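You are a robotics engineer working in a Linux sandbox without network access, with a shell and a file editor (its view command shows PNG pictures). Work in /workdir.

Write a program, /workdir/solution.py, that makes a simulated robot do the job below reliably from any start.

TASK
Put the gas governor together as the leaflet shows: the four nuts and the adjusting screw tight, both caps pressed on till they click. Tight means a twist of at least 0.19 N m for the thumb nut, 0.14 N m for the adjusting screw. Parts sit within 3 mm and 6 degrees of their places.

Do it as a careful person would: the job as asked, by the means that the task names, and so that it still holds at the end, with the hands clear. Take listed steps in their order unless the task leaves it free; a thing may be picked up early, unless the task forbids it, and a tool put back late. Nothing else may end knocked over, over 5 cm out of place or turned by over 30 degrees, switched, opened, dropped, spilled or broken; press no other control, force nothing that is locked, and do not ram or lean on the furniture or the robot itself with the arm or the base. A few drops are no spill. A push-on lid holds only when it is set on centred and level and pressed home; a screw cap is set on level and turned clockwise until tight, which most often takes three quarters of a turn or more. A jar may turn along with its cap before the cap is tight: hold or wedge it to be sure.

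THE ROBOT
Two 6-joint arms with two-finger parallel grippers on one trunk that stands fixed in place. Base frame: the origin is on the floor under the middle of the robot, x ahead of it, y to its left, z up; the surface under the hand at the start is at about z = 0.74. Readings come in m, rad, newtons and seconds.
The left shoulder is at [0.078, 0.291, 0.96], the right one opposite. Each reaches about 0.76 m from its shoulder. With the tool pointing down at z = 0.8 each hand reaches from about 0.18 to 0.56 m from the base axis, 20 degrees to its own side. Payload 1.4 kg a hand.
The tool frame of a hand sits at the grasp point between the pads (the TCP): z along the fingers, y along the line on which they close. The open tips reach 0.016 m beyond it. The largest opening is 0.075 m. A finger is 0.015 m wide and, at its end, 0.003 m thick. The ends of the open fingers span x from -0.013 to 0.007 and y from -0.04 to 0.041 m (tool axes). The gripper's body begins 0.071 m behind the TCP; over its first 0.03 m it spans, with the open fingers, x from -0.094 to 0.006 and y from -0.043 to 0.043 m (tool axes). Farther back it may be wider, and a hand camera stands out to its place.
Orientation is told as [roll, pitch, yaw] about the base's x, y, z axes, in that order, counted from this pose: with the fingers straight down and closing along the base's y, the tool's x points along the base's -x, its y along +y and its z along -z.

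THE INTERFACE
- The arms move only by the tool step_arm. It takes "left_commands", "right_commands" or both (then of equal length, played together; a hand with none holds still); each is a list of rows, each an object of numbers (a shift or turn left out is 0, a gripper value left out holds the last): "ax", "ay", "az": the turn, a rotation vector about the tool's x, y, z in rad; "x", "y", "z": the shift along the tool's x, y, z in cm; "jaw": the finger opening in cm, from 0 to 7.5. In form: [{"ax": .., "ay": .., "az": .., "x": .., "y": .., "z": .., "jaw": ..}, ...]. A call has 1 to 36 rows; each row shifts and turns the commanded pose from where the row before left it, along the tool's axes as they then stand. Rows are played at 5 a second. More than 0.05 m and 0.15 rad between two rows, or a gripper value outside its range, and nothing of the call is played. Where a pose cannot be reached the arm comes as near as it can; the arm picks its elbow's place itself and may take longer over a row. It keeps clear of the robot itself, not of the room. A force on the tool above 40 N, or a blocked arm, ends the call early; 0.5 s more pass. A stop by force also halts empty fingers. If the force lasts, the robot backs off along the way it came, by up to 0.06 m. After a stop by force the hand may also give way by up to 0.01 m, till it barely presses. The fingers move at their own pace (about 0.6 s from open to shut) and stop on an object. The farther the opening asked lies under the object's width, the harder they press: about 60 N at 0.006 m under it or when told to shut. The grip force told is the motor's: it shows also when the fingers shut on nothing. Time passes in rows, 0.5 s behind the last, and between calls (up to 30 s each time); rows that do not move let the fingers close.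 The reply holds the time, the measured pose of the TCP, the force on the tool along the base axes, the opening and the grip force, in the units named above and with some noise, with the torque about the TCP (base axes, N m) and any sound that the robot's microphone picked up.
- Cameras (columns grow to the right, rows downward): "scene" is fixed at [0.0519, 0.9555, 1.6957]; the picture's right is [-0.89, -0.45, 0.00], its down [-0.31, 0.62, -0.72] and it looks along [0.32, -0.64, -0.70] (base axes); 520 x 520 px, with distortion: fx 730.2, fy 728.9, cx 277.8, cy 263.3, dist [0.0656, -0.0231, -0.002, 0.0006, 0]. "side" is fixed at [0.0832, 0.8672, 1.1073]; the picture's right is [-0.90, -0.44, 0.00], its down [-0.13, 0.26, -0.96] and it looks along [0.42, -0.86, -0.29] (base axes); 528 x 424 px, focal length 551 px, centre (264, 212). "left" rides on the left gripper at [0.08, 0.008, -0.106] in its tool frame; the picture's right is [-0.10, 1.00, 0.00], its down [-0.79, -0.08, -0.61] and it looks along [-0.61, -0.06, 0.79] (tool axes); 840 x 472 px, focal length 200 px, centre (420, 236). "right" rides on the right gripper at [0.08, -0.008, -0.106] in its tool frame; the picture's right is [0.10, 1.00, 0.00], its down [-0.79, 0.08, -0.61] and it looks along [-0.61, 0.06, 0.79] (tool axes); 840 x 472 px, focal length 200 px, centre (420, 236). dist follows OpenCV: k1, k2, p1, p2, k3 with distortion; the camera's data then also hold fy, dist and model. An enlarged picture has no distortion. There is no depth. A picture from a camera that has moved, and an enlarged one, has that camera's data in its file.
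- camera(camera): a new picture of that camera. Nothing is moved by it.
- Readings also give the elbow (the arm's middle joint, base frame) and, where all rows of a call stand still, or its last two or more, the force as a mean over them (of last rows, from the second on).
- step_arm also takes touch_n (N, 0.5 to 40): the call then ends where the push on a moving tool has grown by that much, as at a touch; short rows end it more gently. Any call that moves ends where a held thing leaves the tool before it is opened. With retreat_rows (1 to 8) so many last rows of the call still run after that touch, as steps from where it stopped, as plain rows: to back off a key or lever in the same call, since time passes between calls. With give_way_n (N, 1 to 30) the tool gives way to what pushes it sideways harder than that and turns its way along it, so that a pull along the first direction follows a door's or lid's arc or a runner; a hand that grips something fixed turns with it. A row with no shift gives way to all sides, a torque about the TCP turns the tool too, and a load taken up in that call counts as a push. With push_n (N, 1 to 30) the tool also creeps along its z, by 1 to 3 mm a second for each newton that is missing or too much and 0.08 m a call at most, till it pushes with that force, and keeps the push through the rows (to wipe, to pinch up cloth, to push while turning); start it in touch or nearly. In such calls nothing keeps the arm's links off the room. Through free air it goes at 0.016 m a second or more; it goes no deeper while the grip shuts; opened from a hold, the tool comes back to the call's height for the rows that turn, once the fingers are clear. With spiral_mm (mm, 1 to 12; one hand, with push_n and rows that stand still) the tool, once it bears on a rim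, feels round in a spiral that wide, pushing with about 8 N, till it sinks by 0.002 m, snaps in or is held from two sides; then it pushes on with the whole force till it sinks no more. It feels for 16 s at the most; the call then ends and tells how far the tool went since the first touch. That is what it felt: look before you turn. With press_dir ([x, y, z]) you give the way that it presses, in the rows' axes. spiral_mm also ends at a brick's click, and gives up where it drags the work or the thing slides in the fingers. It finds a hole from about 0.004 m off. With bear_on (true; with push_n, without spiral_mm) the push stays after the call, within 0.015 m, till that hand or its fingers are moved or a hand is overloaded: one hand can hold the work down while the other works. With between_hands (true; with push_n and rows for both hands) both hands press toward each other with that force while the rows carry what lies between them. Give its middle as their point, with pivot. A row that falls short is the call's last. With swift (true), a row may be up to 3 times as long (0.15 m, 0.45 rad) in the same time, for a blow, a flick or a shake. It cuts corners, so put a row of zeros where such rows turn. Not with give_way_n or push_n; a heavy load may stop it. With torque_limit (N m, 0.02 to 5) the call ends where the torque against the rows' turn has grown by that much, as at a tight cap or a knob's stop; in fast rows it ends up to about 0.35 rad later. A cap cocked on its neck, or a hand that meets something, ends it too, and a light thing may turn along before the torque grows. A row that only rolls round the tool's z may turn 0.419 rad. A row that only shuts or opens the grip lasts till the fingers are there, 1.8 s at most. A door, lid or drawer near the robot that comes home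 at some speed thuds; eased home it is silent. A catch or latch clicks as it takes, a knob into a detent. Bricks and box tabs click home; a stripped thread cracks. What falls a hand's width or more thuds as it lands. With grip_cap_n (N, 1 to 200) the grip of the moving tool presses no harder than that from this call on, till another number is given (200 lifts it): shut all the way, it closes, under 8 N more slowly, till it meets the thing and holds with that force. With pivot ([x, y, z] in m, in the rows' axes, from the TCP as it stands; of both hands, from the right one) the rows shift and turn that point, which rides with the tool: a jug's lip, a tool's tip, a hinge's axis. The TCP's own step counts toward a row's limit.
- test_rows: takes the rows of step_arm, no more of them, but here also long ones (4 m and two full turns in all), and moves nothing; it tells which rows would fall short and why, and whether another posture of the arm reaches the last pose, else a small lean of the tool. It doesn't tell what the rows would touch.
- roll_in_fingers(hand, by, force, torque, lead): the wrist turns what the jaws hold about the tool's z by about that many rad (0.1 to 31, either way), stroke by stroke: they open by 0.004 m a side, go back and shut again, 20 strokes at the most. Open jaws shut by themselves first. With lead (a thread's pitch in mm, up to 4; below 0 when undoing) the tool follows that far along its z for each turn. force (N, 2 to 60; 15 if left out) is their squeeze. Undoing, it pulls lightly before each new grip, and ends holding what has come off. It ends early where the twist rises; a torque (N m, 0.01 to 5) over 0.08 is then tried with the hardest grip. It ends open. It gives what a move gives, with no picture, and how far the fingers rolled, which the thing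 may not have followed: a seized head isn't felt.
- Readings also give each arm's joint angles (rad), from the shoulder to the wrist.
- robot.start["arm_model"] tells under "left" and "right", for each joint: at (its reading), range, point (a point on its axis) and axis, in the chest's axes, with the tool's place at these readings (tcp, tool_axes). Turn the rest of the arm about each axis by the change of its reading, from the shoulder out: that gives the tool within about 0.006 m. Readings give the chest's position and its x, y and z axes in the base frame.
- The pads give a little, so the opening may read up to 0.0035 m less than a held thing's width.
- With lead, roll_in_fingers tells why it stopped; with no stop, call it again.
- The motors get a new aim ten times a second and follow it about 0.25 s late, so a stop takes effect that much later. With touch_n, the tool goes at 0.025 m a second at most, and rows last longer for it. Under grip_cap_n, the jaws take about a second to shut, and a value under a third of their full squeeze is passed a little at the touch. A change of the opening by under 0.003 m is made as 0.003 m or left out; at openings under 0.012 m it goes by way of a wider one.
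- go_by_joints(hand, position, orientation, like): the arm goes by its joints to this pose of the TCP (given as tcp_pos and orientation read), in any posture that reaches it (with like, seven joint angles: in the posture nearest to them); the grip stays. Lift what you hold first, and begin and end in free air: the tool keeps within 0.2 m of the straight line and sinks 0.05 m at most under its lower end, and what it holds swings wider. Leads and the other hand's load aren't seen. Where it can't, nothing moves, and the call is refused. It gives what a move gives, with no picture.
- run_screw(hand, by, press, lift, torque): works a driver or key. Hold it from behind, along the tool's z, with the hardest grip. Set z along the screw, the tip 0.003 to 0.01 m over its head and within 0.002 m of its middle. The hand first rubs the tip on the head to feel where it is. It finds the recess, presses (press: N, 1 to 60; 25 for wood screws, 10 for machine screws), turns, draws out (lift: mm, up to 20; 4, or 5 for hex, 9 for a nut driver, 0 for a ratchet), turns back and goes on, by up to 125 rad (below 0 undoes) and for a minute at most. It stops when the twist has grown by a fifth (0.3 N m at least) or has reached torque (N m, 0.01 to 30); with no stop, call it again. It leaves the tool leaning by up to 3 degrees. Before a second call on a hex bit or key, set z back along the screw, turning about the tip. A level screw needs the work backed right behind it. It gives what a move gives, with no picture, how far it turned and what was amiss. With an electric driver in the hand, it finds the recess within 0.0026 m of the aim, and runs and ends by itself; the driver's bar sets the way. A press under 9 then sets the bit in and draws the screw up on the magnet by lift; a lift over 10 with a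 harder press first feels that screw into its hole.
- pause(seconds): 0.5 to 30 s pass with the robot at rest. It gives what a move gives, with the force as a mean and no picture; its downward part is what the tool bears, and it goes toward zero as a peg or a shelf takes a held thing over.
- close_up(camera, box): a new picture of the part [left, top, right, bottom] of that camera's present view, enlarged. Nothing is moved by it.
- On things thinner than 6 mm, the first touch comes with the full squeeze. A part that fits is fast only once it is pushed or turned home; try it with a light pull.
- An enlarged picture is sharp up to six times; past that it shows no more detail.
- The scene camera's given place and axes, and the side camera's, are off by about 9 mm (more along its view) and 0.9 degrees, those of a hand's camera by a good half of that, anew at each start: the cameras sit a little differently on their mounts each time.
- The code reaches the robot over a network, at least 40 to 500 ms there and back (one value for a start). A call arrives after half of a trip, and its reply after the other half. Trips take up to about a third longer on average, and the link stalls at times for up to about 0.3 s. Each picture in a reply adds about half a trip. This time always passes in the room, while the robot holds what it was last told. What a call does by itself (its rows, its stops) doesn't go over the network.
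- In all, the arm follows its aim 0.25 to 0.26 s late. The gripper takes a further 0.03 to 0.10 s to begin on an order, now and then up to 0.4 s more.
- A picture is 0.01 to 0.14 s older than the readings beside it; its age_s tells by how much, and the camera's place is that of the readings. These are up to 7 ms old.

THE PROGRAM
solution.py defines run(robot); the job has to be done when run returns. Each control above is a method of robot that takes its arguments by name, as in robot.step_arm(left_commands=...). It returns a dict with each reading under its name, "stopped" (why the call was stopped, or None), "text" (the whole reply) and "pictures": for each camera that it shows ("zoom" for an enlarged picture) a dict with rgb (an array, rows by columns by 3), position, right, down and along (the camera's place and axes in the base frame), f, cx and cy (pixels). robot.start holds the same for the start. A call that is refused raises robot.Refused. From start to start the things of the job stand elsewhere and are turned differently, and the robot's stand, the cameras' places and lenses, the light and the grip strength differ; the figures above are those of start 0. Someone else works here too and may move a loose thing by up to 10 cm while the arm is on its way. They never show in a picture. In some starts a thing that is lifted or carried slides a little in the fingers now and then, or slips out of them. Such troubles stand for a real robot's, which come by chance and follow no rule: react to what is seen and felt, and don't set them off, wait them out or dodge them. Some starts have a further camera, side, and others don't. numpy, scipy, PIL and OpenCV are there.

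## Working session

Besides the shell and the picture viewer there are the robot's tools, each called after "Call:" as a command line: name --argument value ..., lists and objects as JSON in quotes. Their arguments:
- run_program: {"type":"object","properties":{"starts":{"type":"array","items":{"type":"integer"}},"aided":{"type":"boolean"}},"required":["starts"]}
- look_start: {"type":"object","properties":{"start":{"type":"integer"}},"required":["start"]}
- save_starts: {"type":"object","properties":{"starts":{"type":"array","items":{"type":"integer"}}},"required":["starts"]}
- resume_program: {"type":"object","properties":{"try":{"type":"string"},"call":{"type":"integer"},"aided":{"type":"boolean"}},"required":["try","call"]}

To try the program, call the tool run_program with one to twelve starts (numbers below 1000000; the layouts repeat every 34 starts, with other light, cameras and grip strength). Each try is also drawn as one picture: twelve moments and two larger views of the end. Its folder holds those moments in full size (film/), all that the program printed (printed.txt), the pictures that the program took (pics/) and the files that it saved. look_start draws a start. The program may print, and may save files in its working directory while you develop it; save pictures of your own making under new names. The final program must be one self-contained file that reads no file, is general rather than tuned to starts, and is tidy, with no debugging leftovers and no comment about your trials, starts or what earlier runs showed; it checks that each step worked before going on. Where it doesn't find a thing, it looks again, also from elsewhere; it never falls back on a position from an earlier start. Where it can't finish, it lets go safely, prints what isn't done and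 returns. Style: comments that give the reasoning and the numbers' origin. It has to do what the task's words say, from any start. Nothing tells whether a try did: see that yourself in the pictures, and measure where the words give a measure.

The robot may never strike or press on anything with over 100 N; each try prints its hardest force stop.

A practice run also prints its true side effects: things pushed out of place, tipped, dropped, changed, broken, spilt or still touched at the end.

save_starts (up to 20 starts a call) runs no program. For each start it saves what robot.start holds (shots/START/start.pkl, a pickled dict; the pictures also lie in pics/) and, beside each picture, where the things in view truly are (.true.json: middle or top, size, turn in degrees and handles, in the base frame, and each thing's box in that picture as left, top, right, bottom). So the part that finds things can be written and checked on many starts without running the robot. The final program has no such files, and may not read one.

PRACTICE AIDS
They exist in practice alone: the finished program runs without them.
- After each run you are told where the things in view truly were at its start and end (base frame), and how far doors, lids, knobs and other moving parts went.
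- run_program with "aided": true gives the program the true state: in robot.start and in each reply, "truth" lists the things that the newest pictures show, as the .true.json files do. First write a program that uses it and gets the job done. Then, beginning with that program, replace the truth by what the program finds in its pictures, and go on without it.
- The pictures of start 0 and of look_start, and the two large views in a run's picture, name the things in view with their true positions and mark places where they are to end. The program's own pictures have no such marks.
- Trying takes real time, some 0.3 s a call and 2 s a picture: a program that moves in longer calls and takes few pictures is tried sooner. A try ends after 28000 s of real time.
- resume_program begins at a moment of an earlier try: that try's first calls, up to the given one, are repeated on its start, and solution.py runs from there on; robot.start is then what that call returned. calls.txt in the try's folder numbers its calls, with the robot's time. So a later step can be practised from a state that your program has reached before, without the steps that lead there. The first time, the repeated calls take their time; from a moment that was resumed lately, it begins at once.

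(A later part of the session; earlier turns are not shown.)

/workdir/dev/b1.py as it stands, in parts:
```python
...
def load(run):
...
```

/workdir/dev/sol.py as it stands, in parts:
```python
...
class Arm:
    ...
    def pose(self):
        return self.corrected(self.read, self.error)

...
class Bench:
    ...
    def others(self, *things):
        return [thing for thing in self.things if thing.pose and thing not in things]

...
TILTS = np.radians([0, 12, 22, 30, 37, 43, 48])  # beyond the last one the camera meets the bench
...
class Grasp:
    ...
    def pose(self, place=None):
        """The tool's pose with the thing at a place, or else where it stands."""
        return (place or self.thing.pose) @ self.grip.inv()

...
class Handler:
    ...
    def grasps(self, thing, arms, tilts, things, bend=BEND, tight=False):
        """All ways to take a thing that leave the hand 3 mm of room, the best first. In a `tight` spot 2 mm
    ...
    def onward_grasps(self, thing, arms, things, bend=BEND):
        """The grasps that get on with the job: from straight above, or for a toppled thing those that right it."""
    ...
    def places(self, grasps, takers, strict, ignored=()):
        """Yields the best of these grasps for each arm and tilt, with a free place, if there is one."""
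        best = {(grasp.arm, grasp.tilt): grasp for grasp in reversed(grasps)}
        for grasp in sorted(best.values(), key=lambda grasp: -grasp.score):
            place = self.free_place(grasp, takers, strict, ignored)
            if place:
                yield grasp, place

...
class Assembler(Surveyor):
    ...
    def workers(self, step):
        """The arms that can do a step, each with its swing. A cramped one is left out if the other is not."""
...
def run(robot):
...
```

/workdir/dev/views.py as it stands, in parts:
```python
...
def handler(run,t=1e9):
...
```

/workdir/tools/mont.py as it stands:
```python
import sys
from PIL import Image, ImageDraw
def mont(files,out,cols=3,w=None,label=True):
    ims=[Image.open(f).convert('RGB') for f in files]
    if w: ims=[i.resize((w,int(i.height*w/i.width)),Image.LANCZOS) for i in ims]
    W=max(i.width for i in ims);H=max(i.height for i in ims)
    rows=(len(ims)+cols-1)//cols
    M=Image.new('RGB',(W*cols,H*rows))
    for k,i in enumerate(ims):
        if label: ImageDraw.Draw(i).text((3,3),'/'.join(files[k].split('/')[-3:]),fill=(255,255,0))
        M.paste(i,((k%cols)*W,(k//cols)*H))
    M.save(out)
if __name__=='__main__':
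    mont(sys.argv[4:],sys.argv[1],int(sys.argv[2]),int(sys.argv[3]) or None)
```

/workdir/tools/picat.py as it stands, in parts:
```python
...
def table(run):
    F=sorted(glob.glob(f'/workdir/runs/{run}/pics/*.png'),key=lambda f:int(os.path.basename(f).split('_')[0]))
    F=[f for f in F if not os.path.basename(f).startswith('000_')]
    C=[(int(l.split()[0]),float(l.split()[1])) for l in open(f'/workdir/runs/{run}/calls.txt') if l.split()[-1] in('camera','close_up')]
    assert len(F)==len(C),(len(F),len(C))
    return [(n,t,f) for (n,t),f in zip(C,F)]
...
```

Call:
run_program --starts '[239,241,242,244,245,248,250,257,263,264,266,271]'

```text
start 239: the program ran to its end; ended at 2002 s after 1449 calls; force stops 0; side effects: none; picture: runs/083_start239/film.png
truly, at the start (base frame, m): governor body middle [0.393, 0.178, 0.775], turned 1.0 degrees; filter ring middle [0.526, 0.104, 0.756], turned 89.0 degrees; valve spindle middle [0.354, 0.289, 0.762], turned 125.0 degrees; diaphragm middle [0.517, 0.475, 0.75], turned 162.0 degrees; spring middle [0.399, 0.414, 0.759], turned -131.0 degrees; spring button middle [0.325, 0.46, 0.747], turned 71.0 degrees; governor cover middle [0.559, -0.095, 0.775], turned -9.0 degrees; thumb nut middle [0.523, 0.174, 0.746], turned -158.0 degrees; thumb nut middle [0.431, 0.035, 0.746], turned -108.0 degrees; thumb nut middle [0.635, 0.248, 0.746], turned -136.0 degrees; thumb nut middle [0.495, 0.024, 0.746], turned 76.0 degrees; adjusting screw middle [0.332, -0.098, 0.752], turned 24.0 degrees; dust cap middle [0.657, 0.117, 0.753], turned -80.0 degrees; test point cap middle [0.488, 0.344, 0.749], turned 53.0 degrees
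truly, at the end (base frame, m): governor body middle [0.395, 0.179, 0.775], turned 0.0 degrees; filter ring middle [0.394, 0.179, 0.768], turned -168.0 degrees; valve spindle middle [0.394, 0.179, 0.774], turned 8.0 degrees; diaphragm middle [0.395, 0.179, 0.796], turned -90.0 degrees; spring middle [0.395, 0.18, 0.819], turned -174.0 degrees; spring button middle [0.395, 0.18, 0.84], turned 15.0 degrees; governor cover middle [0.395, 0.18, 0.823], turned 0.0 degrees; thumb nut middle [0.356, 0.14, 0.8], turned 167.0 degrees; thumb nut middle [0.434, 0.218, 0.8], turned -7.0 degrees; thumb nut middle [0.434, 0.14, 0.8], turned 147.0 degrees; thumb nut middle [0.356, 0.218, 0.8], turned -92.0 degrees; adjusting screw middle [0.395, 0.18, 0.861], turned 147.0 degrees; dust cap middle [0.395, 0.18, 0.864], turned -109.0 degrees; test point cap middle [0.459, 0.179, 0.792], turned 45.0 degrees
Trying again, as the valve spindle is not in the fingers.
Trying again, as the thumb nut is not in the fingers.
The thumb nut is tight at 0.32 N m.
The thumb nut is tight at 0.34 N m.
The thumb nut is tight at 0.33 N m.
The thumb nut is tight at 0.35 N m.
The adjusting screw is tight at 0.32 N m.
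The test point cap has clicked.
The dust cap has clicked.
The governor is put together.

start 241: the program ran to its end; ended at 1879 s after 1445 calls; force stops 0; side effects: none; picture: runs/083_start241/film.png
truly, at the start (base frame, m): governor body middle [0.286, 0.168, 0.775], turned -34.0 degrees; filter ring middle [0.269, 0.288, 0.756], turned -76.0 degrees; valve spindle middle [0.391, 0.477, 0.762], turned -64.0 degrees; diaphragm middle [0.535, 0.479, 0.75], turned -93.0 degrees; spring middle [0.409, 0.367, 0.759], turned 169.0 degrees; spring button middle [0.241, 0.422, 0.747], turned 63.0 degrees; governor cover middle [0.477, 0.014, 0.775], turned -76.0 degrees; thumb nut middle [0.348, -0.048, 0.746], turned -141.0 degrees; thumb nut middle [0.252, 0.028, 0.746], turned -143.0 degrees; thumb nut middle [0.385, 0.019, 0.746], turned 170.0 degrees; thumb nut middle [0.516, 0.191, 0.746], turned 91.0 degrees; adjusting screw middle [0.288, -0.164, 0.752], turned -101.0 degrees; dust cap middle [0.461, -0.099, 0.753], turned -160.0 degrees; test point cap middle [0.465, 0.348, 0.749], turned 155.0 degrees; governor leaflet middle [0.697, 0.181, 0.873], turned -88.0 degrees
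truly, at the end (base frame, m): governor body middle [0.326, 0.147, 0.775], turned -30.0 degrees; filter ring middle [0.326, 0.147, 0.768], turned -99.0 degrees; valve spindle middle [0.326, 0.147, 0.774], turned -120.0 degrees; diaphragm middle [0.326, 0.147, 0.796], turned 60.0 degrees; spring middle [0.326, 0.148, 0.819], turned 132.0 degrees; spring button middle [0.326, 0.148, 0.84], turned -43.0 degrees; governor cover middle [0.326, 0.147, 0.823], turned -120.0 degrees; thumb nut middle [0.273, 0.133, 0.8], turned -174.0 degrees; thumb nut middle [0.379, 0.162, 0.8], turned -94.0 degrees; thumb nut middle [0.312, 0.2, 0.8], turned -104.0 degrees; thumb nut middle [0.341, 0.094, 0.8], turned 102.0 degrees; adjusting screw middle [0.326, 0.147, 0.861], turned -21.0 degrees; dust cap middle [0.326, 0.147, 0.864], turned -124.0 degrees; test point cap middle [0.382, 0.116, 0.792], turned 118.0 degrees; swirl disc middle [0.395, 0.82, 0.791], turned -90.0 degrees
Trying again, as the diaphragm is not in the fingers.
The thumb nut is tight at 0.38 N m.
The thumb nut is tight at 0.32 N m.
The thumb nut is tight at 0.31 N m.
The thumb nut is tight at 0.32 N m.
The adjusting screw is tight at 0.31 N m.
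The test point cap has clicked.
The dust cap has clicked.
The governor is put together.

start 242: the program ran to its end; ended at 2244 s after 1520 calls; force stops 0; side effects: none; picture: runs/083_start242/film.png
truly, at the start (base frame, m): governor body middle [0.441, 0.26, 0.775], turned -91.0 degrees; filter ring middle [0.55, 0.287, 0.756], turned -154.0 degrees; valve spindle middle [0.55, 0.473, 0.762], turned -130.0 degrees; diaphragm middle [0.292, 0.179, 0.75], turned 156.0 degrees; spring middle [0.358, 0.445, 0.759], turned -105.0 degrees; spring button middle [0.25, 0.312, 0.747], turned -68.0 degrees; governor cover middle [0.594, 0.102, 0.775], turned -84.0 degrees; thumb nut middle [0.621, 0.208, 0.746], turned -51.0 degrees; thumb nut middle [0.43, -0.071, 0.746], turned 168.0 degrees; thumb nut middle [0.559, -0.151, 0.746], turned 110.0 degrees; thumb nut middle [0.476, 0.02, 0.746], turned 31.0 degrees; adjusting screw middle [0.616, -0.055, 0.752], turned 38.0 degrees; dust cap middle [0.431, 0.126, 0.753], turned 125.0 degrees; test point cap middle [0.38, 0.38, 0.749], turned -104.0 degrees
truly, at the end (base frame, m): governor body middle [0.441, 0.26, 0.775], turned -91.0 degrees; filter ring middle [0.441, 0.26, 0.768], turned -71.0 degrees; valve spindle middle [0.44, 0.26, 0.774], turned -158.0 degrees; diaphragm middle [0.441, 0.26, 0.796], turned 179.0 degrees; spring middle [0.44, 0.261, 0.819], turned -141.0 degrees; spring button middle [0.44, 0.26, 0.84], turned -5.0 degrees; governor cover middle [0.441, 0.261, 0.823], turned -91.0 degrees; thumb nut middle [0.481, 0.298, 0.8], turned 5.0 degrees; thumb nut middle [0.403, 0.3, 0.8], turned 16.0 degrees; thumb nut middle [0.401, 0.222, 0.8], turned 43.0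 degrees; thumb nut middle [0.479, 0.22, 0.8], turned 89.0 degrees; adjusting screw middle [0.441, 0.261, 0.861], turned 107.0 degrees; dust cap middle [0.44, 0.261, 0.865], turned 143.0 degrees; test point cap middle [0.439, 0.196, 0.792], turned 147.0 degrees
Trying again, as the spring button is not where it was.
The thumb nut is tight at 0.37 N m.
The thumb nut is tight at 0.34 N m.
The thumb nut is tight at 0.34 N m.
The thumb nut is tight at 0.39 N m.
The adjusting screw is tight at 0.32 N m.
The test point cap has clicked.
The dust cap has clicked.
The governor is put together.

start 244: the program ran to its end; ended at 2242 s after 1585 calls; force stops 0; side effects: none; picture: runs/083_start244/film.png
truly, at the start (base frame, m): governor body middle [0.506, 0.139, 0.775], turned 8.0 degrees; filter ring middle [0.563, 0.264, 0.756], turned 160.0 degrees; valve spindle middle [0.536, 0.339, 0.762], turned 54.0 degrees; diaphragm middle [0.352, 0.22, 0.75], turned -12.0 degrees; spring middle [0.438, 0.38, 0.759], turned 162.0 degrees; spring button middle [0.471, 0.308, 0.747], turned 57.0 degrees; governor cover middle [0.498, -0.145, 0.775], turned 80.0 degrees; thumb nut middle [0.625, 0.065, 0.746], turned 18.0 degrees; thumb nut middle [0.569, -0.263, 0.746], turned 119.0 degrees; thumb nut middle [0.404, -0.038, 0.746], turned -108.0 degrees; thumb nut middle [0.538, 0.023, 0.746], turned -43.0 degrees; adjusting screw middle [0.656, -0.066, 0.752], turned -123.0 degrees; dust cap middle [0.484, -0.317, 0.753], turned 2.0 degrees; test point cap middle [0.642, 0.021, 0.749], turned -160.0 degrees
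truly, at the end (base frame, m): governor body middle [0.351, -0.012, 0.775], turned -2.0 degrees; filter ring middle [0.351, -0.012, 0.768], turned -143.0 degrees; valve spindle middle [0.351, -0.012, 0.774], turned 72.0 degrees; diaphragm middle [0.351, -0.012, 0.796], turned -2.0 degrees; spring middle [0.351, -0.012, 0.819], turned 112.0 degrees; spring button middle [0.351, -0.012, 0.84], turned 4.0 degrees; governor cover middle [0.352, -0.011, 0.823], turned 88.0 degrees; thumb nut middle [0.389, -0.052, 0.8], turned -178.0 degrees; thumb nut middle [0.313, 0.029, 0.8], turned -54.0 degrees; thumb nut middle [0.391, 0.026, 0.8], turned -93.0 degrees; thumb nut middle [0.311, -0.049, 0.8], turned -171.0 degrees; adjusting screw middle [0.352, -0.011, 0.861], turned -100.0 degrees; dust cap middle [0.352, -0.011, 0.864], turned 51.0 degrees; test point cap middle [0.415, -0.014, 0.792], turned -127.0 degrees
Trying again, as the spring is not in the fingers.
The thumb nut is tight at 0.33 N m.
The thumb nut is tight at 0.33 N m.
The thumb nut is tight at 0.33 N m.
The thumb nut is tight at 0.31 N m.
The adjusting screw is tight at 0.26 N m.
The test point cap has clicked.
The dust cap has clicked.
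The governor is put together.

start 245: the program ran to its end; ended at 2021 s after 1590 calls; force stops 0; side effects: none; picture: runs/083_start245/film.png
truly, at the start (base frame, m): governor body middle [0.4, 0.222, 0.775], turned 82.0 degrees; filter ring middle [0.421, -0.173, 0.756], turned -100.0 degrees; valve spindle middle [0.46, 0.065, 0.762], turned 25.0 degrees; diaphragm middle [0.563, 0.265, 0.75], turned -167.0 degrees; spring middle [0.282, 0.241, 0.759], turned -97.0 degrees; spring button middle [0.4, 0.076, 0.747], turned -71.0 degrees; governor cover middle [0.317, -0.317, 0.775], turned -168.0 degrees; thumb nut middle [0.455, -0.079, 0.746], turned 56.0 degrees; thumb nut middle [0.532, -0.154, 0.746], turned -5.0 degrees; thumb nut middle [0.529, 0.022, 0.746], turned 93.0 degrees; thumb nut middle [0.558, -0.328, 0.746], turned 78.0 degrees; adjusting screw middle [0.36, -0.049, 0.752], turned -90.0 degrees; dust cap middle [0.288, -0.169, 0.753], turned -107.0 degrees; test point cap middle [0.307, 0.344, 0.749], turned -157.0 degrees
truly, at the end (base frame, m): governor body middle [0.4, 0.222, 0.775], turned 82.0 degrees; filter ring middle [0.399, 0.222, 0.768], turned -25.0 degrees; valve spindle middle [0.399, 0.222, 0.774], turned 127.0 degrees; diaphragm middle [0.399, 0.222, 0.796], turned 172.0 degrees; spring middle [0.399, 0.223, 0.819], turned -87.0 degrees; spring button middle [0.399, 0.223, 0.84], turned -57.0 degrees; governor cover middle [0.399, 0.223, 0.823], turned -98.0 degrees; thumb nut middle [0.433, 0.178, 0.8], turned 35.0 degrees; thumb nut middle [0.356, 0.19, 0.8], turned -172.0 degrees; thumb nut middle [0.367, 0.267, 0.8], turned 177.0 degrees; thumb nut middle [0.444, 0.255, 0.8],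 turned -145.0 degrees; adjusting screw middle [0.399, 0.223, 0.861], turned 15.0 degrees; dust cap middle [0.399, 0.223, 0.864], turned -50.0 degrees; test point cap middle [0.409, 0.286, 0.792], turned -88.0 degrees; swirl disc middle [0.445, 0.67, 0.791], turned -90.0 degrees
The thumb nut is tight at 0.37 N m.
Trying again, as the thumb nut is not where it was.
The thumb nut is tight at 0.32 N m.
The thumb nut is tight at 0.38 N m.
The thumb nut is tight at 0.32 N m.
The adjusting screw is tight at 0.32 N m.
The test point cap has clicked.
The dust cap has clicked.
The governor is put together.

start 248: the program ran to its end; ended at 1986 s after 1343 calls; force stops 0; side effects: none; picture: runs/083_start248/film.png
truly, at the start (base frame, m): governor body middle [0.503, 0.026, 0.775], turned -94.0 degrees; filter ring middle [0.384, 0.135, 0.756], turned 174.0 degrees; valve spindle middle [0.533, 0.137, 0.762], turned -20.0 degrees; diaphragm middle [0.454, 0.332, 0.75], turned 36.0 degrees; spring middle [0.612, 0.24, 0.759], turned 48.0 degrees; spring button middle [0.282, 0.13, 0.747], turned 30.0 degrees; governor cover middle [0.535, -0.286, 0.775], turned -64.0 degrees; thumb nut middle [0.334, 0.031, 0.746], turned -120.0 degrees; thumb nut middle [0.563, -0.177, 0.746], turned 54.0 degrees; thumb nut middle [0.53, -0.104, 0.746], turned -147.0 degrees; thumb nut middle [0.391, -0.181, 0.746], turned 116.0 degrees; adjusting screw middle [0.309, -0.217, 0.752], turned -130.0 degrees; dust cap middle [0.41, -0.095, 0.753], turned 24.0 degrees; test point cap middle [0.56, 0.279, 0.749], turned -29.0 degrees
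truly, at the end (base frame, m): governor body middle [0.346, 0.019, 0.775], turned -1.0 degrees; filter ring middle [0.346, 0.019, 0.768], turned 152.0 degrees; valve spindle middle [0.347, 0.019, 0.774], turned 54.0 degrees; diaphragm middle [0.347, 0.019, 0.796], turned -1.0 degrees; spring middle [0.347, 0.019, 0.819], turned 4.0 degrees; spring button middle [0.347, 0.019, 0.84], turned -11.0 degrees; governor cover middle [0.347, 0.02, 0.823], turned -1.0 degrees; thumb nut middle [0.386, 0.057, 0.8], turned -21.0 degrees; thumb nut middle [0.384, -0.021, 0.8], turned 84.0 degrees; thumb nut middle [0.308, 0.059, 0.8], turned 17.0 degrees; thumb nut middle [0.306, -0.019, 0.8], turned 130.0 degrees; adjusting screw middle [0.347, 0.02, 0.861], turned -96.0 degrees; dust cap middle [0.347, 0.019, 0.865], turned 44.0 degrees; test point cap middle [0.41, 0.017, 0.792], turned 77.0 degrees; swirl disc rest middle [0.445, 0.67, 0.745], turned -90.0 degrees
The thumb nut is tight at 0.31 N m.
The thumb nut is tight at 0.32 N m.
The thumb nut is tight at 0.35 N m.
The thumb nut is tight at 0.37 N m.
The adjusting screw is tight at 0.27 N m.
The test point cap has clicked.
The dust cap has clicked.
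The governor is put together.

start 250: the program ran to its end; ended at 2266 s after 1745 calls; force stops 0; side effects: none; picture: runs/083_start250/film.png
truly, at the start (base frame, m): governor body middle [0.656, 0.026, 0.775], turned -71.0 degrees; filter ring middle [0.474, 0.124, 0.756], turned 72.0 degrees; valve spindle middle [0.577, 0.228, 0.762], turned -171.0 degrees; diaphragm middle [0.341, 0.329, 0.75], turned -129.0 degrees; spring middle [0.338, 0.102, 0.759], turned -165.0 degrees; spring button middle [0.515, 0.297, 0.747], turned -172.0 degrees; governor cover middle [0.405, -0.046, 0.775], turned 111.0 degrees; thumb nut middle [0.451, 0.265, 0.746], turned -46.0 degrees; thumb nut middle [0.303, 0.037, 0.746], turned -55.0 degrees; thumb nut middle [0.484, -0.141, 0.746], turned -119.0 degrees; thumb nut middle [0.575, -0.071, 0.746], turned -49.0 degrees; adjusting screw middle [0.663, -0.168, 0.752], turned -19.0 degrees; dust cap middle [0.598, -0.146, 0.753], turned 148.0 degrees; test point cap middle [0.223, 0.21, 0.749], turned -58.0 degrees
truly, at the end (base frame, m): governor body middle [0.37, -0.004, 0.775], turned -1.0 degrees; filter ring middle [0.37, -0.003, 0.768], turned 43.0 degrees; valve spindle middle [0.37, -0.004, 0.774], turned 145.0 degrees; diaphragm middle [0.37, -0.003, 0.796], turned -91.0 degrees; spring middle [0.37, -0.003, 0.819], turned 163.0 degrees; spring button middle [0.37, -0.003, 0.84], turned -166.0 degrees; governor cover middle [0.37, -0.004, 0.823], turned 89.0 degrees; thumb nut middle [0.33, -0.042, 0.8], turned 168.0 degrees; thumb nut middle [0.409, 0.035, 0.8], turned 1.0 degrees; thumb nut middle [0.331, 0.036, 0.8], turned -56.0 degrees; thumb nut middle [0.408, -0.043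, 0.8], turned -140.0 degrees; adjusting screw middle [0.37, -0.004, 0.861], turned 104.0 degrees; dust cap middle [0.37, -0.004, 0.864], turned 176.0 degrees; test point cap middle [0.433, -0.005, 0.793], turned -125.0 degrees; swirl disc middle [0.053, 0.506, 0.791], turned -45.0 degrees; parts bin middle [0.41, 0.608, 0.8], turned -49.0 degrees
The thumb nut is tight at 0.34 N m.
The thumb nut is tight at 0.35 N m.
The thumb nut is tight at 0.31 N m.
The thumb nut is tight at 0.36 N m.
Trying again, as the adjusting screw is not in the fingers.
Trying again, as the adjusting screw is not in the fingers.
The adjusting screw is tight at 0.29 N m.
The test point cap has clicked.
The dust cap has clicked.
The governor is put together.

start 257: the program ran to its end; ended at 1911 s after 1449 calls; force stops 0; side effects: none; picture: runs/083_start257/film.png
truly, at the start (base frame, m): governor body middle [0.498, -0.071, 0.775], turned 92.0 degrees; filter ring middle [0.41, 0.135, 0.756], turned 173.0 degrees; valve spindle middle [0.582, -0.14, 0.762], turned 102.0 degrees; diaphragm middle [0.409, 0.302, 0.75], turned -11.0 degrees; spring middle [0.51, 0.121, 0.759], turned -91.0 degrees; spring button middle [0.631, 0.212, 0.747], turned -115.0 degrees; governor cover middle [0.335, -0.287, 0.775], turned -81.0 degrees; thumb nut middle [0.556, -0.253, 0.746], turned 144.0 degrees; thumb nut middle [0.346, 0.014, 0.746], turned -176.0 degrees; thumb nut middle [0.643, -0.348, 0.746], turned -92.0 degrees; thumb nut middle [0.518, -0.201, 0.746], turned -99.0 degrees; adjusting screw middle [0.405, -0.144, 0.752], turned -10.0 degrees; dust cap middle [0.546, -0.375, 0.753], turned 133.0 degrees; test point cap middle [0.542, 0.18, 0.749],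 turned -87.0 degrees; swirl disc middle [0.495, 0.62, 0.791], turned -90.0 degrees; swirl disc rest middle [0.495, 0.62, 0.745], turned -90.0 degrees
truly, at the end (base frame, m): governor body middle [0.359, -0.011, 0.775], turned 89.0 degrees; filter ring middle [0.359, -0.011, 0.768], turned 151.0 degrees; valve spindle middle [0.359, -0.011, 0.774], turned 131.0 degrees; diaphragm middle [0.359, -0.011, 0.796], turned -1.0 degrees; spring middle [0.359, -0.011, 0.819], turned -11.0 degrees; spring button middle [0.359, -0.011, 0.84], turned -153.0 degrees; governor cover middle [0.359, -0.011, 0.823], turned -1.0 degrees; thumb nut middle [0.319, -0.049, 0.8], turned -120.0 degrees; thumb nut middle [0.32, 0.029, 0.8], turned -135.0 degrees; thumb nut middle [0.398, 0.028, 0.8], turned -68.0 degrees; thumb nut middle [0.397, -0.05, 0.8], turned -100.0 degrees; adjusting screw middle [0.359, -0.011, 0.861], turned 11.0 degrees; dust cap middle [0.359, -0.011, 0.864], turned 84.0 degrees; test point cap middle [0.36, 0.053, 0.792], turned 107.0 degrees; swirl disc middle [0.495, 0.62, 0.791], turned -90.0 degrees; swirl disc rest middle [0.495, 0.62, 0.745], turned -90.0 degrees
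The thumb nut is tight at 0.38 N m.
The thumb nut is tight at 0.33 N m.
The thumb nut is tight at 0.35 N m.
The thumb nut is tight at 0.34 N m.
The adjusting screw is tight at 0.29 N m.
The test point cap has clicked.
The dust cap has clicked.
The governor is put together.

start 263: the program ran to its end; ended at 2019 s after 1477 calls; force stops 0; side effects: none; picture: runs/083_start263/film.png
truly, at the start (base frame, m): governor body middle [0.351, 0.16, 0.775], turned 6.0 degrees; filter ring middle [0.587, 0.136, 0.756], turned -18.0 degrees; valve spindle middle [0.448, 0.37, 0.762], turned 74.0 degrees; diaphragm middle [0.547, 0.296, 0.75], turned -166.0 degrees; spring middle [0.472, 0.133, 0.759], turned 129.0 degrees; spring button middle [0.639, 0.473, 0.747], turned 85.0 degrees; governor cover middle [0.576, -0.012, 0.775], turned -84.0 degrees; thumb nut middle [0.298, -0.224, 0.746], turned -67.0 degrees; thumb nut middle [0.313, -0.013, 0.746], turned -161.0 degrees; thumb nut middle [0.464, 0.053, 0.746], turned 124.0 degrees; thumb nut middle [0.358, -0.06, 0.746], turned -158.0 degrees; adjusting screw middle [0.447, -0.016, 0.752], turned 54.0 degrees; dust cap middle [0.437, -0.153, 0.753], turned -178.0 degrees; test point cap middle [0.495, 0.493, 0.749], turned 170.0 degrees
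truly, at the end (base frame, m): governor body middle [0.313, 0.057, 0.775], turned -1.0 degrees; filter ring middle [0.313, 0.057, 0.768], turned -62.0 degrees; valve spindle middle [0.313, 0.056, 0.774], turned 14.0 degrees; diaphragm middle [0.313, 0.057, 0.796], turned -91.0 degrees; spring middle [0.314, 0.057, 0.819], turned 103.0 degrees; spring button middle [0.314, 0.057, 0.84], turned 5.0 degrees; governor cover middle [0.314, 0.057, 0.823], turned -1.0 degrees; thumb nut middle [0.275, 0.097, 0.8], turned 4.0 degrees; thumb nut middle [0.353, 0.095, 0.8], turned -129.0 degrees; thumb nut middle [0.352, 0.017, 0.8], turned 140.0 degrees; thumb nut middle [0.274, 0.019, 0.8], turned 57.0 degrees; adjusting screw middle [0.314, 0.057, 0.861], turned 151.0 degrees; dust cap middle [0.314, 0.057, 0.864], turned -73.0 degrees; test point cap middle [0.377, 0.055, 0.793], turned -156.0 degrees; swirl disc middle [0.445, 0.77, 0.791], turned -90.0 degrees; swirl disc rest middle [0.445, 0.77, 0.745], turned -90.0 degrees
Trying again, as the thumb nut is not where it was.
The thumb nut is tight at 0.31 N m.
The thumb nut is tight at 0.31 N m.
The thumb nut is tight at 0.33 N m.
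The thumb nut is tight at 0.35 N m.
The adjusting screw is tight at 0.38 N m.
The test point cap has clicked.
The dust cap has clicked.
The governor is put together.

start 264: the program ran to its end; ended at 2332 s after 1466 calls; force stops 0; side effects: none; picture: runs/083_start264/film.png
truly, at the start (base frame, m): governor body middle [0.349, -0.011, 0.775], turned -37.0 degrees; filter ring middle [0.626, -0.013, 0.756], turned -155.0 degrees; valve spindle middle [0.46, -0.145, 0.762], turned 118.0 degrees; diaphragm middle [0.615, 0.162, 0.75], turned 28.0 degrees; spring middle [0.405, 0.063, 0.759], turned -76.0 degrees; spring button middle [0.488, -0.259, 0.747], turned 92.0 degrees; governor cover middle [0.366, -0.382, 0.775], turned -53.0 degrees; thumb nut middle [0.218, -0.25, 0.746], turned -11.0 degrees; thumb nut middle [0.533, -0.157, 0.746], turned 61.0 degrees; thumb nut middle [0.561, -0.257, 0.746], turned 102.0 degrees; thumb nut middle [0.433, -0.103, 0.746], turned -19.0 degrees; adjusting screw middle [0.147, -0.462, 0.752], turned -103.0 degrees; dust cap middle [0.402, -0.231, 0.753], turned -41.0 degrees; test point cap middle [0.543, -0.092, 0.749], turned -132.0 degrees; governor leaflet middle [0.648, -0.386, 0.873], turned -136.0 degrees
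truly, at the end (base frame, m): governor body middle [0.35, -0.011, 0.775], turned -39.0 degrees; filter ring middle [0.35, -0.012, 0.768], turned -136.0 degrees; valve spindle middle [0.349, -0.012, 0.774], turned 144.0 degrees; diaphragm middle [0.35, -0.011, 0.796], turned 51.0 degrees; spring middle [0.35, -0.011, 0.819], turned -92.0 degrees; spring button middle [0.35, -0.011, 0.84], turned 117.0 degrees; governor cover middle [0.35, -0.011, 0.823], turned 51.0 degrees; thumb nut middle [0.404, -0.005, 0.8], turned 48.0 degrees; thumb nut middle [0.344, 0.044, 0.8], turned 175.0 degrees; thumb nut middle [0.355, -0.066, 0.8], turned 28.0 degrees; thumb nut middle [0.295, -0.017, 0.8], turned 35.0 degrees; adjusting screw middle [0.35, -0.011, 0.861], turned 30.0 degrees; dust cap middle [0.35, -0.012, 0.865], turned -3.0 degrees; test point cap middle [0.399, -0.051, 0.792], turned -88.0 degrees; parts bin middle [0.396, -0.622, 0.8], turned -133.0 degrees; governor leaflet middle [0.648, -0.386, 0.873], turned -136.0 degrees
The thumb nut is tight at 0.36 N m.
The thumb nut is tight at 0.38 N m.
The thumb nut is tight at 0.37 N m.
The thumb nut is tight at 0.35 N m.
The adjusting screw is tight at 0.33 N m.
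The test point cap has clicked.
The dust cap has clicked.
The governor is put together.

start 266: the program ran to its end; ended at 568 s after 497 calls; force stops 0; side effects: none; picture: runs/083_start266/film.png
truly, at the start (base frame, m): governor body middle [0.323, -0.248, 0.775], turned -93.0 degrees; filter ring middle [0.527, -0.283, 0.756], turned -54.0 degrees; valve spindle middle [0.56, 0.029, 0.762], turned 121.0 degrees; diaphragm middle [0.424, 0.214, 0.75], turned -67.0 degrees; spring middle [0.404, -0.08, 0.759], turned -123.0 degrees; spring button middle [0.479, -0.056, 0.747], turned -131.0 degrees; governor cover middle [0.509, -0.402, 0.775], turned 66.0 degrees; thumb nut middle [0.664, -0.366, 0.746], turned -97.0 degrees; thumb nut middle [0.538, -0.123, 0.746], turned -87.0 degrees; thumb nut middle [0.595, -0.268, 0.746], turned -40.0 degrees; thumb nut middle [0.33, -0.032, 0.746], turned -173.0 degrees; adjusting screw middle [0.582, -0.07, 0.752], turned 59.0 degrees; dust cap middle [0.389, -0.393, 0.753], turned -132.0 degrees; test point cap middle [0.643, 0.225, 0.749], turned -57.0 degrees; swirl disc middle [0.495, 0.52, 0.791], turned -90.0 degrees; swirl disc rest middle [0.495, 0.52, 0.745], turned -90.0 degrees
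truly, at the end (base frame, m): governor body middle [0.323, -0.248, 0.775], turned -93.0 degrees; filter ring middle [0.323, -0.249, 0.768], turned 15.0 degrees; valve spindle middle [0.322, -0.249, 0.774], turned 62.0 degrees; diaphragm middle [0.323, -0.249, 0.796], turned -3.0 degrees; spring middle [0.323, -0.25, 0.819], turned 154.0 degrees; spring button middle [0.479, -0.056, 0.747], turned -131.0 degrees; governor cover middle [0.509, -0.402, 0.775], turned 66.0 degrees; thumb nut middle [0.664, -0.366, 0.746], turned -97.0 degrees; thumb nut middle [0.538, -0.123, 0.746], turned -87.0 degrees; thumb nut middle [0.595, -0.268, 0.746], turned -40.0 degrees; thumb nut middle [0.33, -0.032, 0.746], turned -173.0 degrees; adjusting screw middle [0.582, -0.07, 0.752], turned 59.0 degrees; dust cap middle [0.389, -0.393, 0.753], turned -132.0 degrees; test point cap middle [0.643, 0.225, 0.749], turned -57.0 degrees; swirl disc middle [0.495, 0.52, 0.791], turned -90.0 degrees; swirl disc rest middle [0.495, 0.52, 0.745], turned -90.0 degrees
Trying again, as the spring button could not be brought within reach.
Trying again, as the spring button could not be brought within reach.
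Trying again, as the spring button could not be brought within reach.
Trying again, as the spring button could not be brought within reach.
Trying again, as the spring button could not be brought within reach.
Trying again, as the spring button could not be brought within reach.
Trying again, as the spring button could not be brought within reach.
Trying again, as the spring button could not be brought within reach.
Stopped: the spring button could not be brought within reach.
Not done: spring button, cover, thumb nut, thumb nut, thumb nut, thumb nut, adjusting screw, test point cap, dust cap.

start 271: the program ran to its end; ended at 2092 s after 1396 calls; force stops 0; side effects: none; picture: runs/083_start271/film.png
truly, at the start (base frame, m): governor body middle [0.516, 0.075, 0.775], turned -85.0 degrees; filter ring middle [0.486, -0.048, 0.756], turned -110.0 degrees; valve spindle middle [0.343, 0.108, 0.762], turned 78.0 degrees; diaphragm middle [0.599, 0.361, 0.75], turned -170.0 degrees; spring middle [0.651, 0.259, 0.759], turned 153.0 degrees; spring button middle [0.67, 0.065, 0.747], turned 153.0 degrees; governor cover middle [0.61, -0.119, 0.775], turned -6.0 degrees; thumb nut middle [0.491, -0.261, 0.746], turned -77.0 degrees; thumb nut middle [0.415, -0.069, 0.746], turned 152.0 degrees; thumb nut middle [0.42, -0.219, 0.746], turned 140.0 degrees; thumb nut middle [0.574, -0.26, 0.746], turned 80.0 degrees; adjusting screw middle [0.62, 0.089, 0.752], turned 179.0 degrees; dust cap middle [0.342, -0.164, 0.753], turned 162.0 degrees; test point cap middle [0.312, 0.377, 0.749], turned 90.0 degrees
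truly, at the end (base frame, m): governor body middle [0.338, -0.015, 0.775], turned 45.0 degrees; filter ring middle [0.338, -0.014, 0.768], turned 9.0 degrees; valve spindle middle [0.338, -0.015, 0.774], turned 62.0 degrees; diaphragm middle [0.338, -0.015, 0.796], turned 135.0 degrees; spring middle [0.339, -0.015, 0.819], turned 108.0 degrees; spring button middle [0.339, -0.015, 0.84], turned 109.0 degrees; governor cover middle [0.339, -0.015, 0.823], turned 45.0 degrees; thumb nut middle [0.283, -0.015, 0.8], turned 20.0 degrees; thumb nut middle [0.338, -0.07, 0.8], turned 137.0 degrees; thumb nut middle [0.338, 0.04, 0.8], turned -177.0 degrees; thumb nut middle [0.393, -0.015, 0.8], turned -68.0 degrees; adjusting screw middle [0.339, -0.015, 0.861], turned 151.0 degrees; dust cap middle [0.339, -0.015, 0.865], turned -178.0 degrees; test point cap middle [0.383, 0.03, 0.792], turned 117.0 degrees; swirl disc middle [0.495, 0.67, 0.791], turned -90.0 degrees; swirl disc rest middle [0.495, 0.67, 0.745], turned -90.0 degrees
The thumb nut is tight at 0.35 N m.
The thumb nut is tight at 0.33 N m.
The thumb nut is tight at 0.37 N m.
The thumb nut is tight at 0.37 N m.
The adjusting screw is tight at 0.32 N m.
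The test point cap has clicked.
The dust cap has clicked.
The governor is put together.
```

```bash
cd /workdir; ls runs/074_start198/state; grep "^STEP\|^shift" runs/074_start198/log.txt | head -12; tail -50 runs/083_start266/calls.txt | awk '{printf "%s %s %s | ", $1,$2,$4} END{print ""}'; cat > dev/q42.py <<'EOF'
from views import *
for f in sorted(glob.glob('/workdir/runs/074_start198/state/*.pkl')):
    H=handler('074_start198',int(f[-8:-4]))
    if H.steps[0].name=='spring button': break
t=[t for t in H.bench.things if t.name=='spring button'][0]; print(f,t.pose.t,t.grounded)
W=H.workers(H.steps[0]); print([a.name for a in W])
oth=H.bench.others(t)
print('onward',[(g.arm.name,round(g.room,1)) for g in H.onward_grasps(t,list(W),oth)][:5])
G=H.grasps(t,H.arms,TILTS,oth,0.0); print(len(G),[(g.arm.name,round(math.degrees(g.tilt)),round(g.room,1)) for g in G][:8])
print('strict',[(g.arm.name,round(math.degrees(g.tilt)),p.t) for g,p in H.places(G,list(W),True)])
print('loose',[(g.arm.name,round(math.degrees(g.tilt)),p.t) for g,p in H.places(G,list(W),False)])
EOF
cd dev; time timeout 100 python3 q42.py; cd ..; python3 tools/mont.py /tmp/m1.png 4 420 $(ls runs/083_start266/pics/*.png | sort -t/ -k4 -n | tail -16)
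```

```text
0249.pkl
0298.pkl
0414.pkl
0456.pkl
0622.pkl
0778.pkl
0894.pkl
0940.pkl
0984.pkl
1092.pkl
1135.pkl
1706.pkl
1816.pkl
1952.pkl
2077.pkl
2181.pkl
2441.pkl
2457.pkl
2697.pkl
2713.pkl
2955.pkl
3203.pkl
3347.pkl
STEP filter ring 249.5
STEP spring button 298.1
STEP spring button 414.2
STEP valve spindle 456.1
shift valve spindle [571.72  30.23] [320.00  40.00] 0 0 left 30
STEP valve spindle 622.9
shift valve spindle [ 420.30 -258.51] [ 440.49 -206.24] 105 105 right 12
shift valve spindle [ 436.67 -207.36] [403.28  46.17] 105 28 left 46
STEP filter ring 778.6
STEP filter ring 894.9
STEP filter ring 940.0
STEP spring 984.1
448 513.2 pause | 449 513.3 close_up | 450 514.6 step_arm | 451 517.3 step_arm | 452 518.4 pause | 453 518.5 close_up | 454 518.6 close_up | 455 519.9 step_arm | 456 520.7 step_arm | 457 521.7 pause | 458 521.8 close_up | 459 522.7 step_arm | 460 523.8 pause | 461 523.8 close_up | 462 524.3 close_up | 463 526.3 step_arm | 464 527.1 step_arm | 465 527.8 step_arm | 466 528.6 step_arm | 467 529.7 pause | 468 529.8 close_up | 469 531.0 step_arm | 470 531.8 step_arm | 471 532.6 step_arm | 472 533.5 step_arm | 473 534.6 pause | 474 534.7 close_up | 475 535.2 close_up | 476 537.2 step_arm | 477 538.0 step_arm | 478 538.7 step_arm | 479 539.5 step_arm | 480 540.3 step_arm | 481 541.1 step_arm | 482 541.9 step_arm | 483 542.6 step_arm | 484 543.4 step_arm | 485 544.2 step_arm | 486 545.2 step_arm | 487 546.3 step_arm | 488 547.1 step_arm | 489 548.1 step_arm | 490 549.2 pause | 491 550.6 step_arm | 492 552.0 step_arm | 493 553.1 pause | 494 553.1 close_up | 495 553.8 close_up | 496 566.2 step_arm | 497 568.4 step_arm | 
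/workdir/runs/074_start198/state/3347.pkl [320.05 -95.13 740.51] True
['right']
onward [('right', np.float64(21.8)), ('right', np.float64(22.2)), ('right', np.float64(22.2)), ('right', np.float64(23.9)), ('right', np.float64(22.2))]
129 [('right', 0, np.float64(21.8)), ('right', 0, np.float64(22.2)), ('right', 0, np.float64(22.2)), ('right', 0, np.float64(23.9)), ('right', 0, np.float64(22.2)), ('right', 0, np.float64(22.2)), ('right', 0, np.float64(23.7)), ('left', 0, np.float64(22.2))]
strict [('right', 0, array([320.00, -95.00, 740.00])), ('left', 0, array([320.00,  40.00, 740.00])), ('right', 12, array([320.00, -95.00, 740.00])), ('left', 12, array([320.00,  40.00, 740.00])), ('right', 22, array([320.00, -95.00, 740.00])), ('left', 22, array([320.00,  40.00, 740.00])), ('left', 30, array([320.00,  40.00, 740.00])), ('right', 30, array([320.00, -95.00, 740.00])), ('left', 37, array([320.00,  40.00, 740.00])), ('right', 37, array([320.00, -95.00, 740.00])), ('left', 43, array([320.00,  40.00, 740.00])), ('left', 48, array([320.00,  40.00, 740.00])), ('right', 43, array([320.00, -95.00, 740.00])), ('right', 48, array([320.00, -95.00, 740.00]))]
loose [('right', 0, array([320.00, -95.00, 740.00])), ('left', 0, array([320.00,  40.00, 740.00])), ('right', 12, array([320.00, -95.00, 740.00])), ('left', 12, array([320.00,  40.00, 740.00])), ('right', 22, array([320.00, -95.00, 740.00])), ('left', 22, array([320.00,  40.00, 740.00])), ('left', 30, array([320.00,  40.00, 740.00])), ('right', 30, array([320.00, -95.00, 740.00])), ('left', 37, array([320.00,  40.00, 740.00])), ('right', 37, array([320.00, -95.00, 740.00])), ('left', 43, array([320.00,  40.00, 740.00])), ('left', 48, array([320.00,  40.00, 740.00])), ('right', 43, array([320.00, -95.00, 740.00])), ('right', 48, array([320.00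, -95.00, 740.00]))]
real	0m3.670s
user	0m2.648s
sys	0m0.261s
```

View /tmp/m1.png

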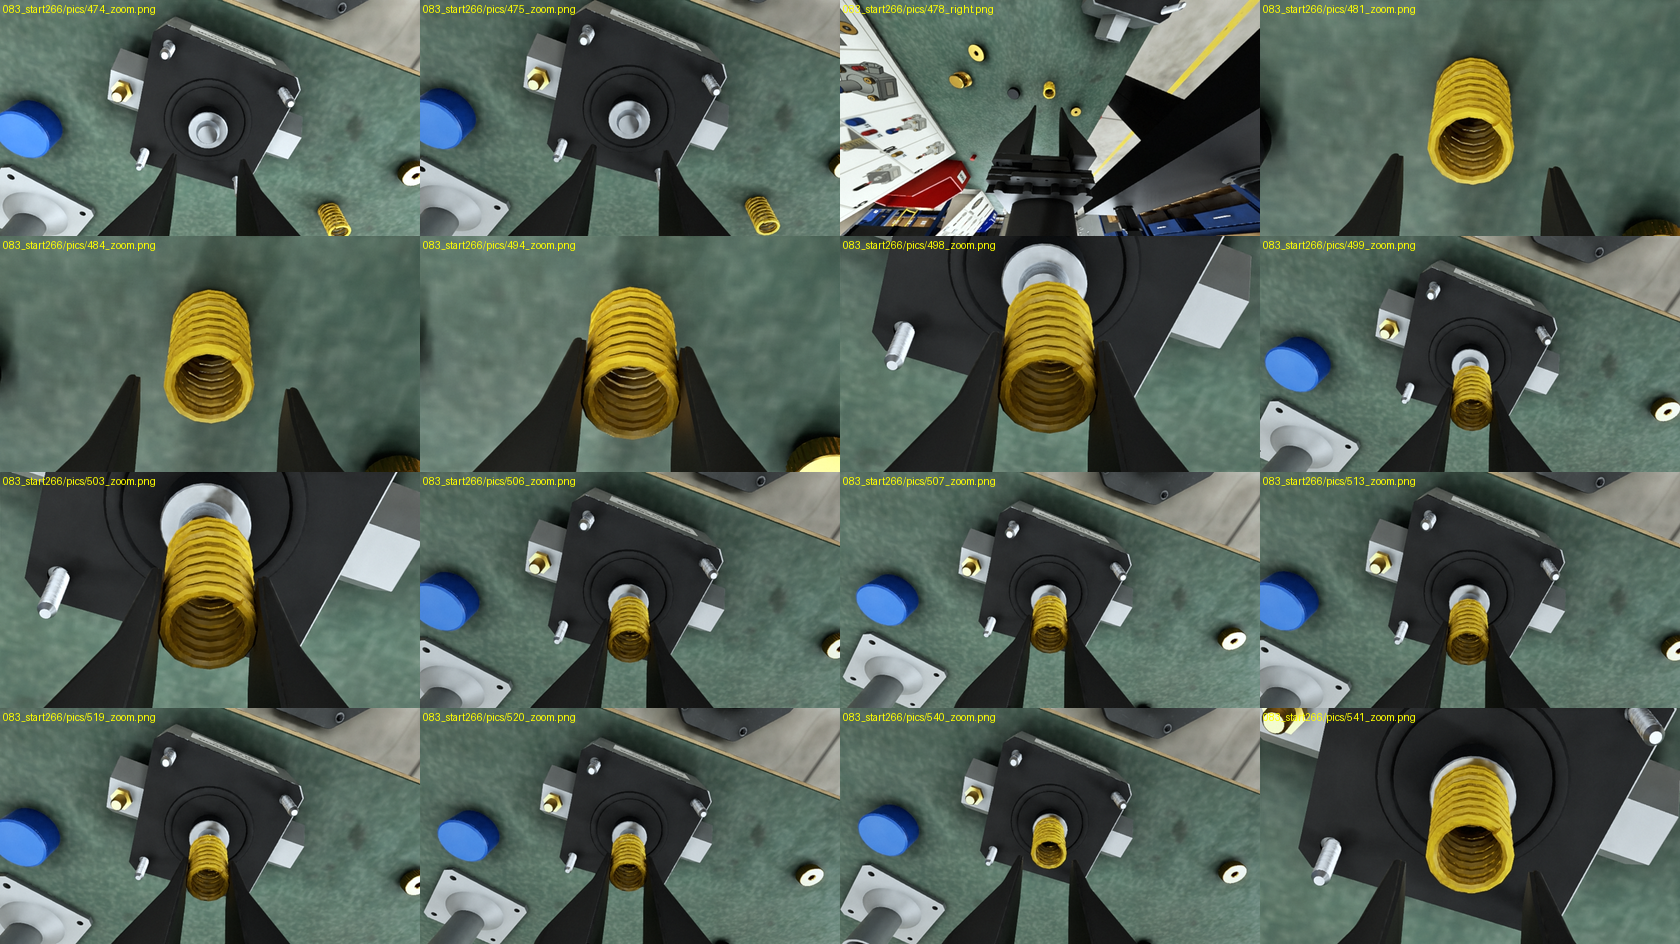

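```bash
cd /workdir; sed -i 's/^for f in sorted.*/for f in sorted(glob.glob("\/workdir\/runs\/074_start198\/state\/*.pkl"))[:1]:/' dev/q42.py; (cd dev; timeout 100 python3 q42.py | cut -c1-420); python3 - <<'EOF'
import sys,json,numpy as np
sys.path.insert(0,'tools'); import picat,subprocess
T=[r for r in picat.table('083_start266') if 'zoom' in r[2] and 60<r[1]<260]
F=[]
for n,t,f in T:
    j=json.load(open(f[:-3]+'json')); R=np.array([j['right'],j['down'],j['along']]).T; p=np.array(j['position'])*1000
    d=R@[(420-j['cx'])/j['f'],(236-j['cy'])/j['f'],1]; q=p+d*(748-p[2])/d[2]
    print(n,t,f.split('/')[-1],q[:2].round(),end=' | '); F.append(f)
subprocess.run(['python3','tools/mont.py','/tmp/m1.png','6','300']+F[:42])
EOF
sed -n 160,290p src/70_survey.py
```

```text
/workdir/runs/074_start198/state/0249.pkl [482.73 -54.46 740.00] True
['right']
onward [('right', np.float64(29.4)), ('right', np.float64(29.0)), ('right', np.float64(27.6)), ('right', np.float64(31.7)), ('right', np.float64(29.3))]
146 [('right', 0, np.float64(29.4)), ('right', 0, np.float64(29.0)), ('right', 0, np.float64(27.6)), ('right', 0, np.float64(31.7)), ('right', 12, np.float64(40.0)), ('right', 0, np.float64(29.3)), ('right', 0, np.float64(24.0)), ('right', 12, np.float64(40.0))]
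strict [('right', 0, array([ 440.00, -140.00,  740.00])), ('right', 12, array([ 440.00, -140.00,  740.00])), ('left', 22, array([320.00,  40.00, 740.00])), ('right', 22, array([ 440.00, -140.00,  740.00])), ('left', 30, array([320.00,  40.00, 740.00])), ('right', 30, array([ 440.00, -140.00,  740.00])), ('left', 37, array([320.00,  40.00, 740.00])), ('right', 37, array([ 440.00, -140.00,  740.00])), ('left', 43, arra
loose [('right', 0, array([ 440.00, -140.00,  740.00])), ('right', 12, array([ 440.00, -140.00,  740.00])), ('left', 22, array([320.00,  40.00, 740.00])), ('right', 22, array([ 440.00, -140.00,  740.00])), ('left', 30, array([320.00,  40.00, 740.00])), ('right', 30, array([ 440.00, -140.00,  740.00])), ('left', 37, array([320.00,  40.00, 740.00])), ('right', 37, array([ 440.00, -140.00,  740.00])), ('left', 43, array
38 63.8 048_zoom.png [ 346. -366.] | 41 68.9 052_zoom.png [ 320. -357.] | 44 73.9 056_zoom.png [ 344. -358.] | 47 79.4 060_zoom.png [ 316. -314.] | 50 83.6 063_zoom.png [ 323. -356.] | 53 88.7 067_zoom.png [ 327. -355.] | 102 146.3 124_zoom.png [ 527. -407.] | 107 154.1 130_zoom.png [436. 204.] | 111 159.2 134_zoom.png [554. 560.] | 114 161.9 138_zoom.png [603. 557.] | 117 166.0 141_zoom.png [667. 215.] | 120 169.5 144_zoom.png [569.  14.] | 124 178.1 149_zoom.png [330. -20.] | 127 181.2 152_zoom.png [485. -46.] | 131 184.8 157_zoom.png [595. -57.] | 134 187.7 160_zoom.png [408. -70.] | 137 190.7 163_zoom.png [ 549. -113.] | 140 193.7 167_zoom.png [ 610. -264.] | 141 193.9 168_zoom.png [ 543. -281.] | 144 196.5 171_zoom.png [ 685. -365.] | 147 199.7 174_zoom.png [ 401. -397.] | 154 208.0 182_zoom.png [ 532. -289.] | 159 211.7 187_zoom.png [ 530. -290.] | 165 218.1 194_zoom.png [ 533. -297.] | 169 222.9 198_zoom.png [ 386. -224.] | 170 223.1 199_zoom.png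 [ 335. -241.] | 173 225.5 202_zoom.png [ 358. -235.] | 179 229.8 209_zoom.png [ 337. -241.] | 182 232.0 212_zoom.png [ 337. -242.] | 185 234.1 215_zoom.png [ 338. -242.] | 203 249.5 234_zoom.png [ 338. -242.] | 204 249.9 235_zoom.png [ 333. -242.] |         view = arm.look(spot + 0.4 * radius * UP, 1.4 * radius + 15)
        found = [(thing, self.match(view, thing, lean, spot, 0.4 * radius + 10))
                 for thing in {thing.name: thing for thing in things}.values()
                 for lean in ([0.0] if thing.steady else thing.leans)]
        for thing, fit in found:
            fit.support *= thing.wide or distinct(view, Thing(thing.name, fit.pose), self.bench.others())
        thing, fit = max(found, key=lambda item: item[1].merit)
        log('examine', thing.name, fit, np.r_[fit.pose.t, math.degrees(fit.pose.lean), ([0] + sorted([item[1].support for item in found]))[-2:]], view, [(thing.shape, fit.pose)])  #DBG
        if fit.support > (0.55 if abs(spot[1]) > NEXT_DOOR else 0.45) and fit.shown > 35:
            turn = quarter_scores(view, thing.shape, fit.pose).argmax() if thing is self.bench.body else 0
            thing.pose = thing.settled(fit.pose) @ QUARTERS[turn]

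    def survey(self, swerve=0.0):
        """Maps the bench, forgets things that have left their places, and looks for all that are missing."""
        plan = Plan(list(self.scan(swerve)))
        for thing in self.bench.vacated(plan):
            thing.pose = None
        self.bench.chart(plan, 55)  # for now only what is wider than any part counts as furniture

        def rank(island):
            """Across the bench from the hand that is out; last what may be a bit of something else."""
            spot, rim = island
            return abs(spot[1]) > NEXT_DOOR, rim < 0.65, self.bench.room(spot[None]) < 25, -spot[1] * self.active.side
        for wide, disc, least, radius in ((True, 90, 4000, 75), (False, 30, 50, 25)):
            for spot, rim in sorted(plan.islands(self.bench.others(), disc, least), key=rank):
                things = [thing for thing in self.bench.missing() if thing.wide == wide]
                # Patches that join on to other things wait for a second survey.
                if things and rim > (0.4 if swerve else 0.65) and min(arm.distance(spot) for arm in self.arms) < 730:
                    self.examine(spot, things, radius)
        for thing in self.bench.missing():
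            thing.steady = False
        self.bench.chart(plan, 6)
```

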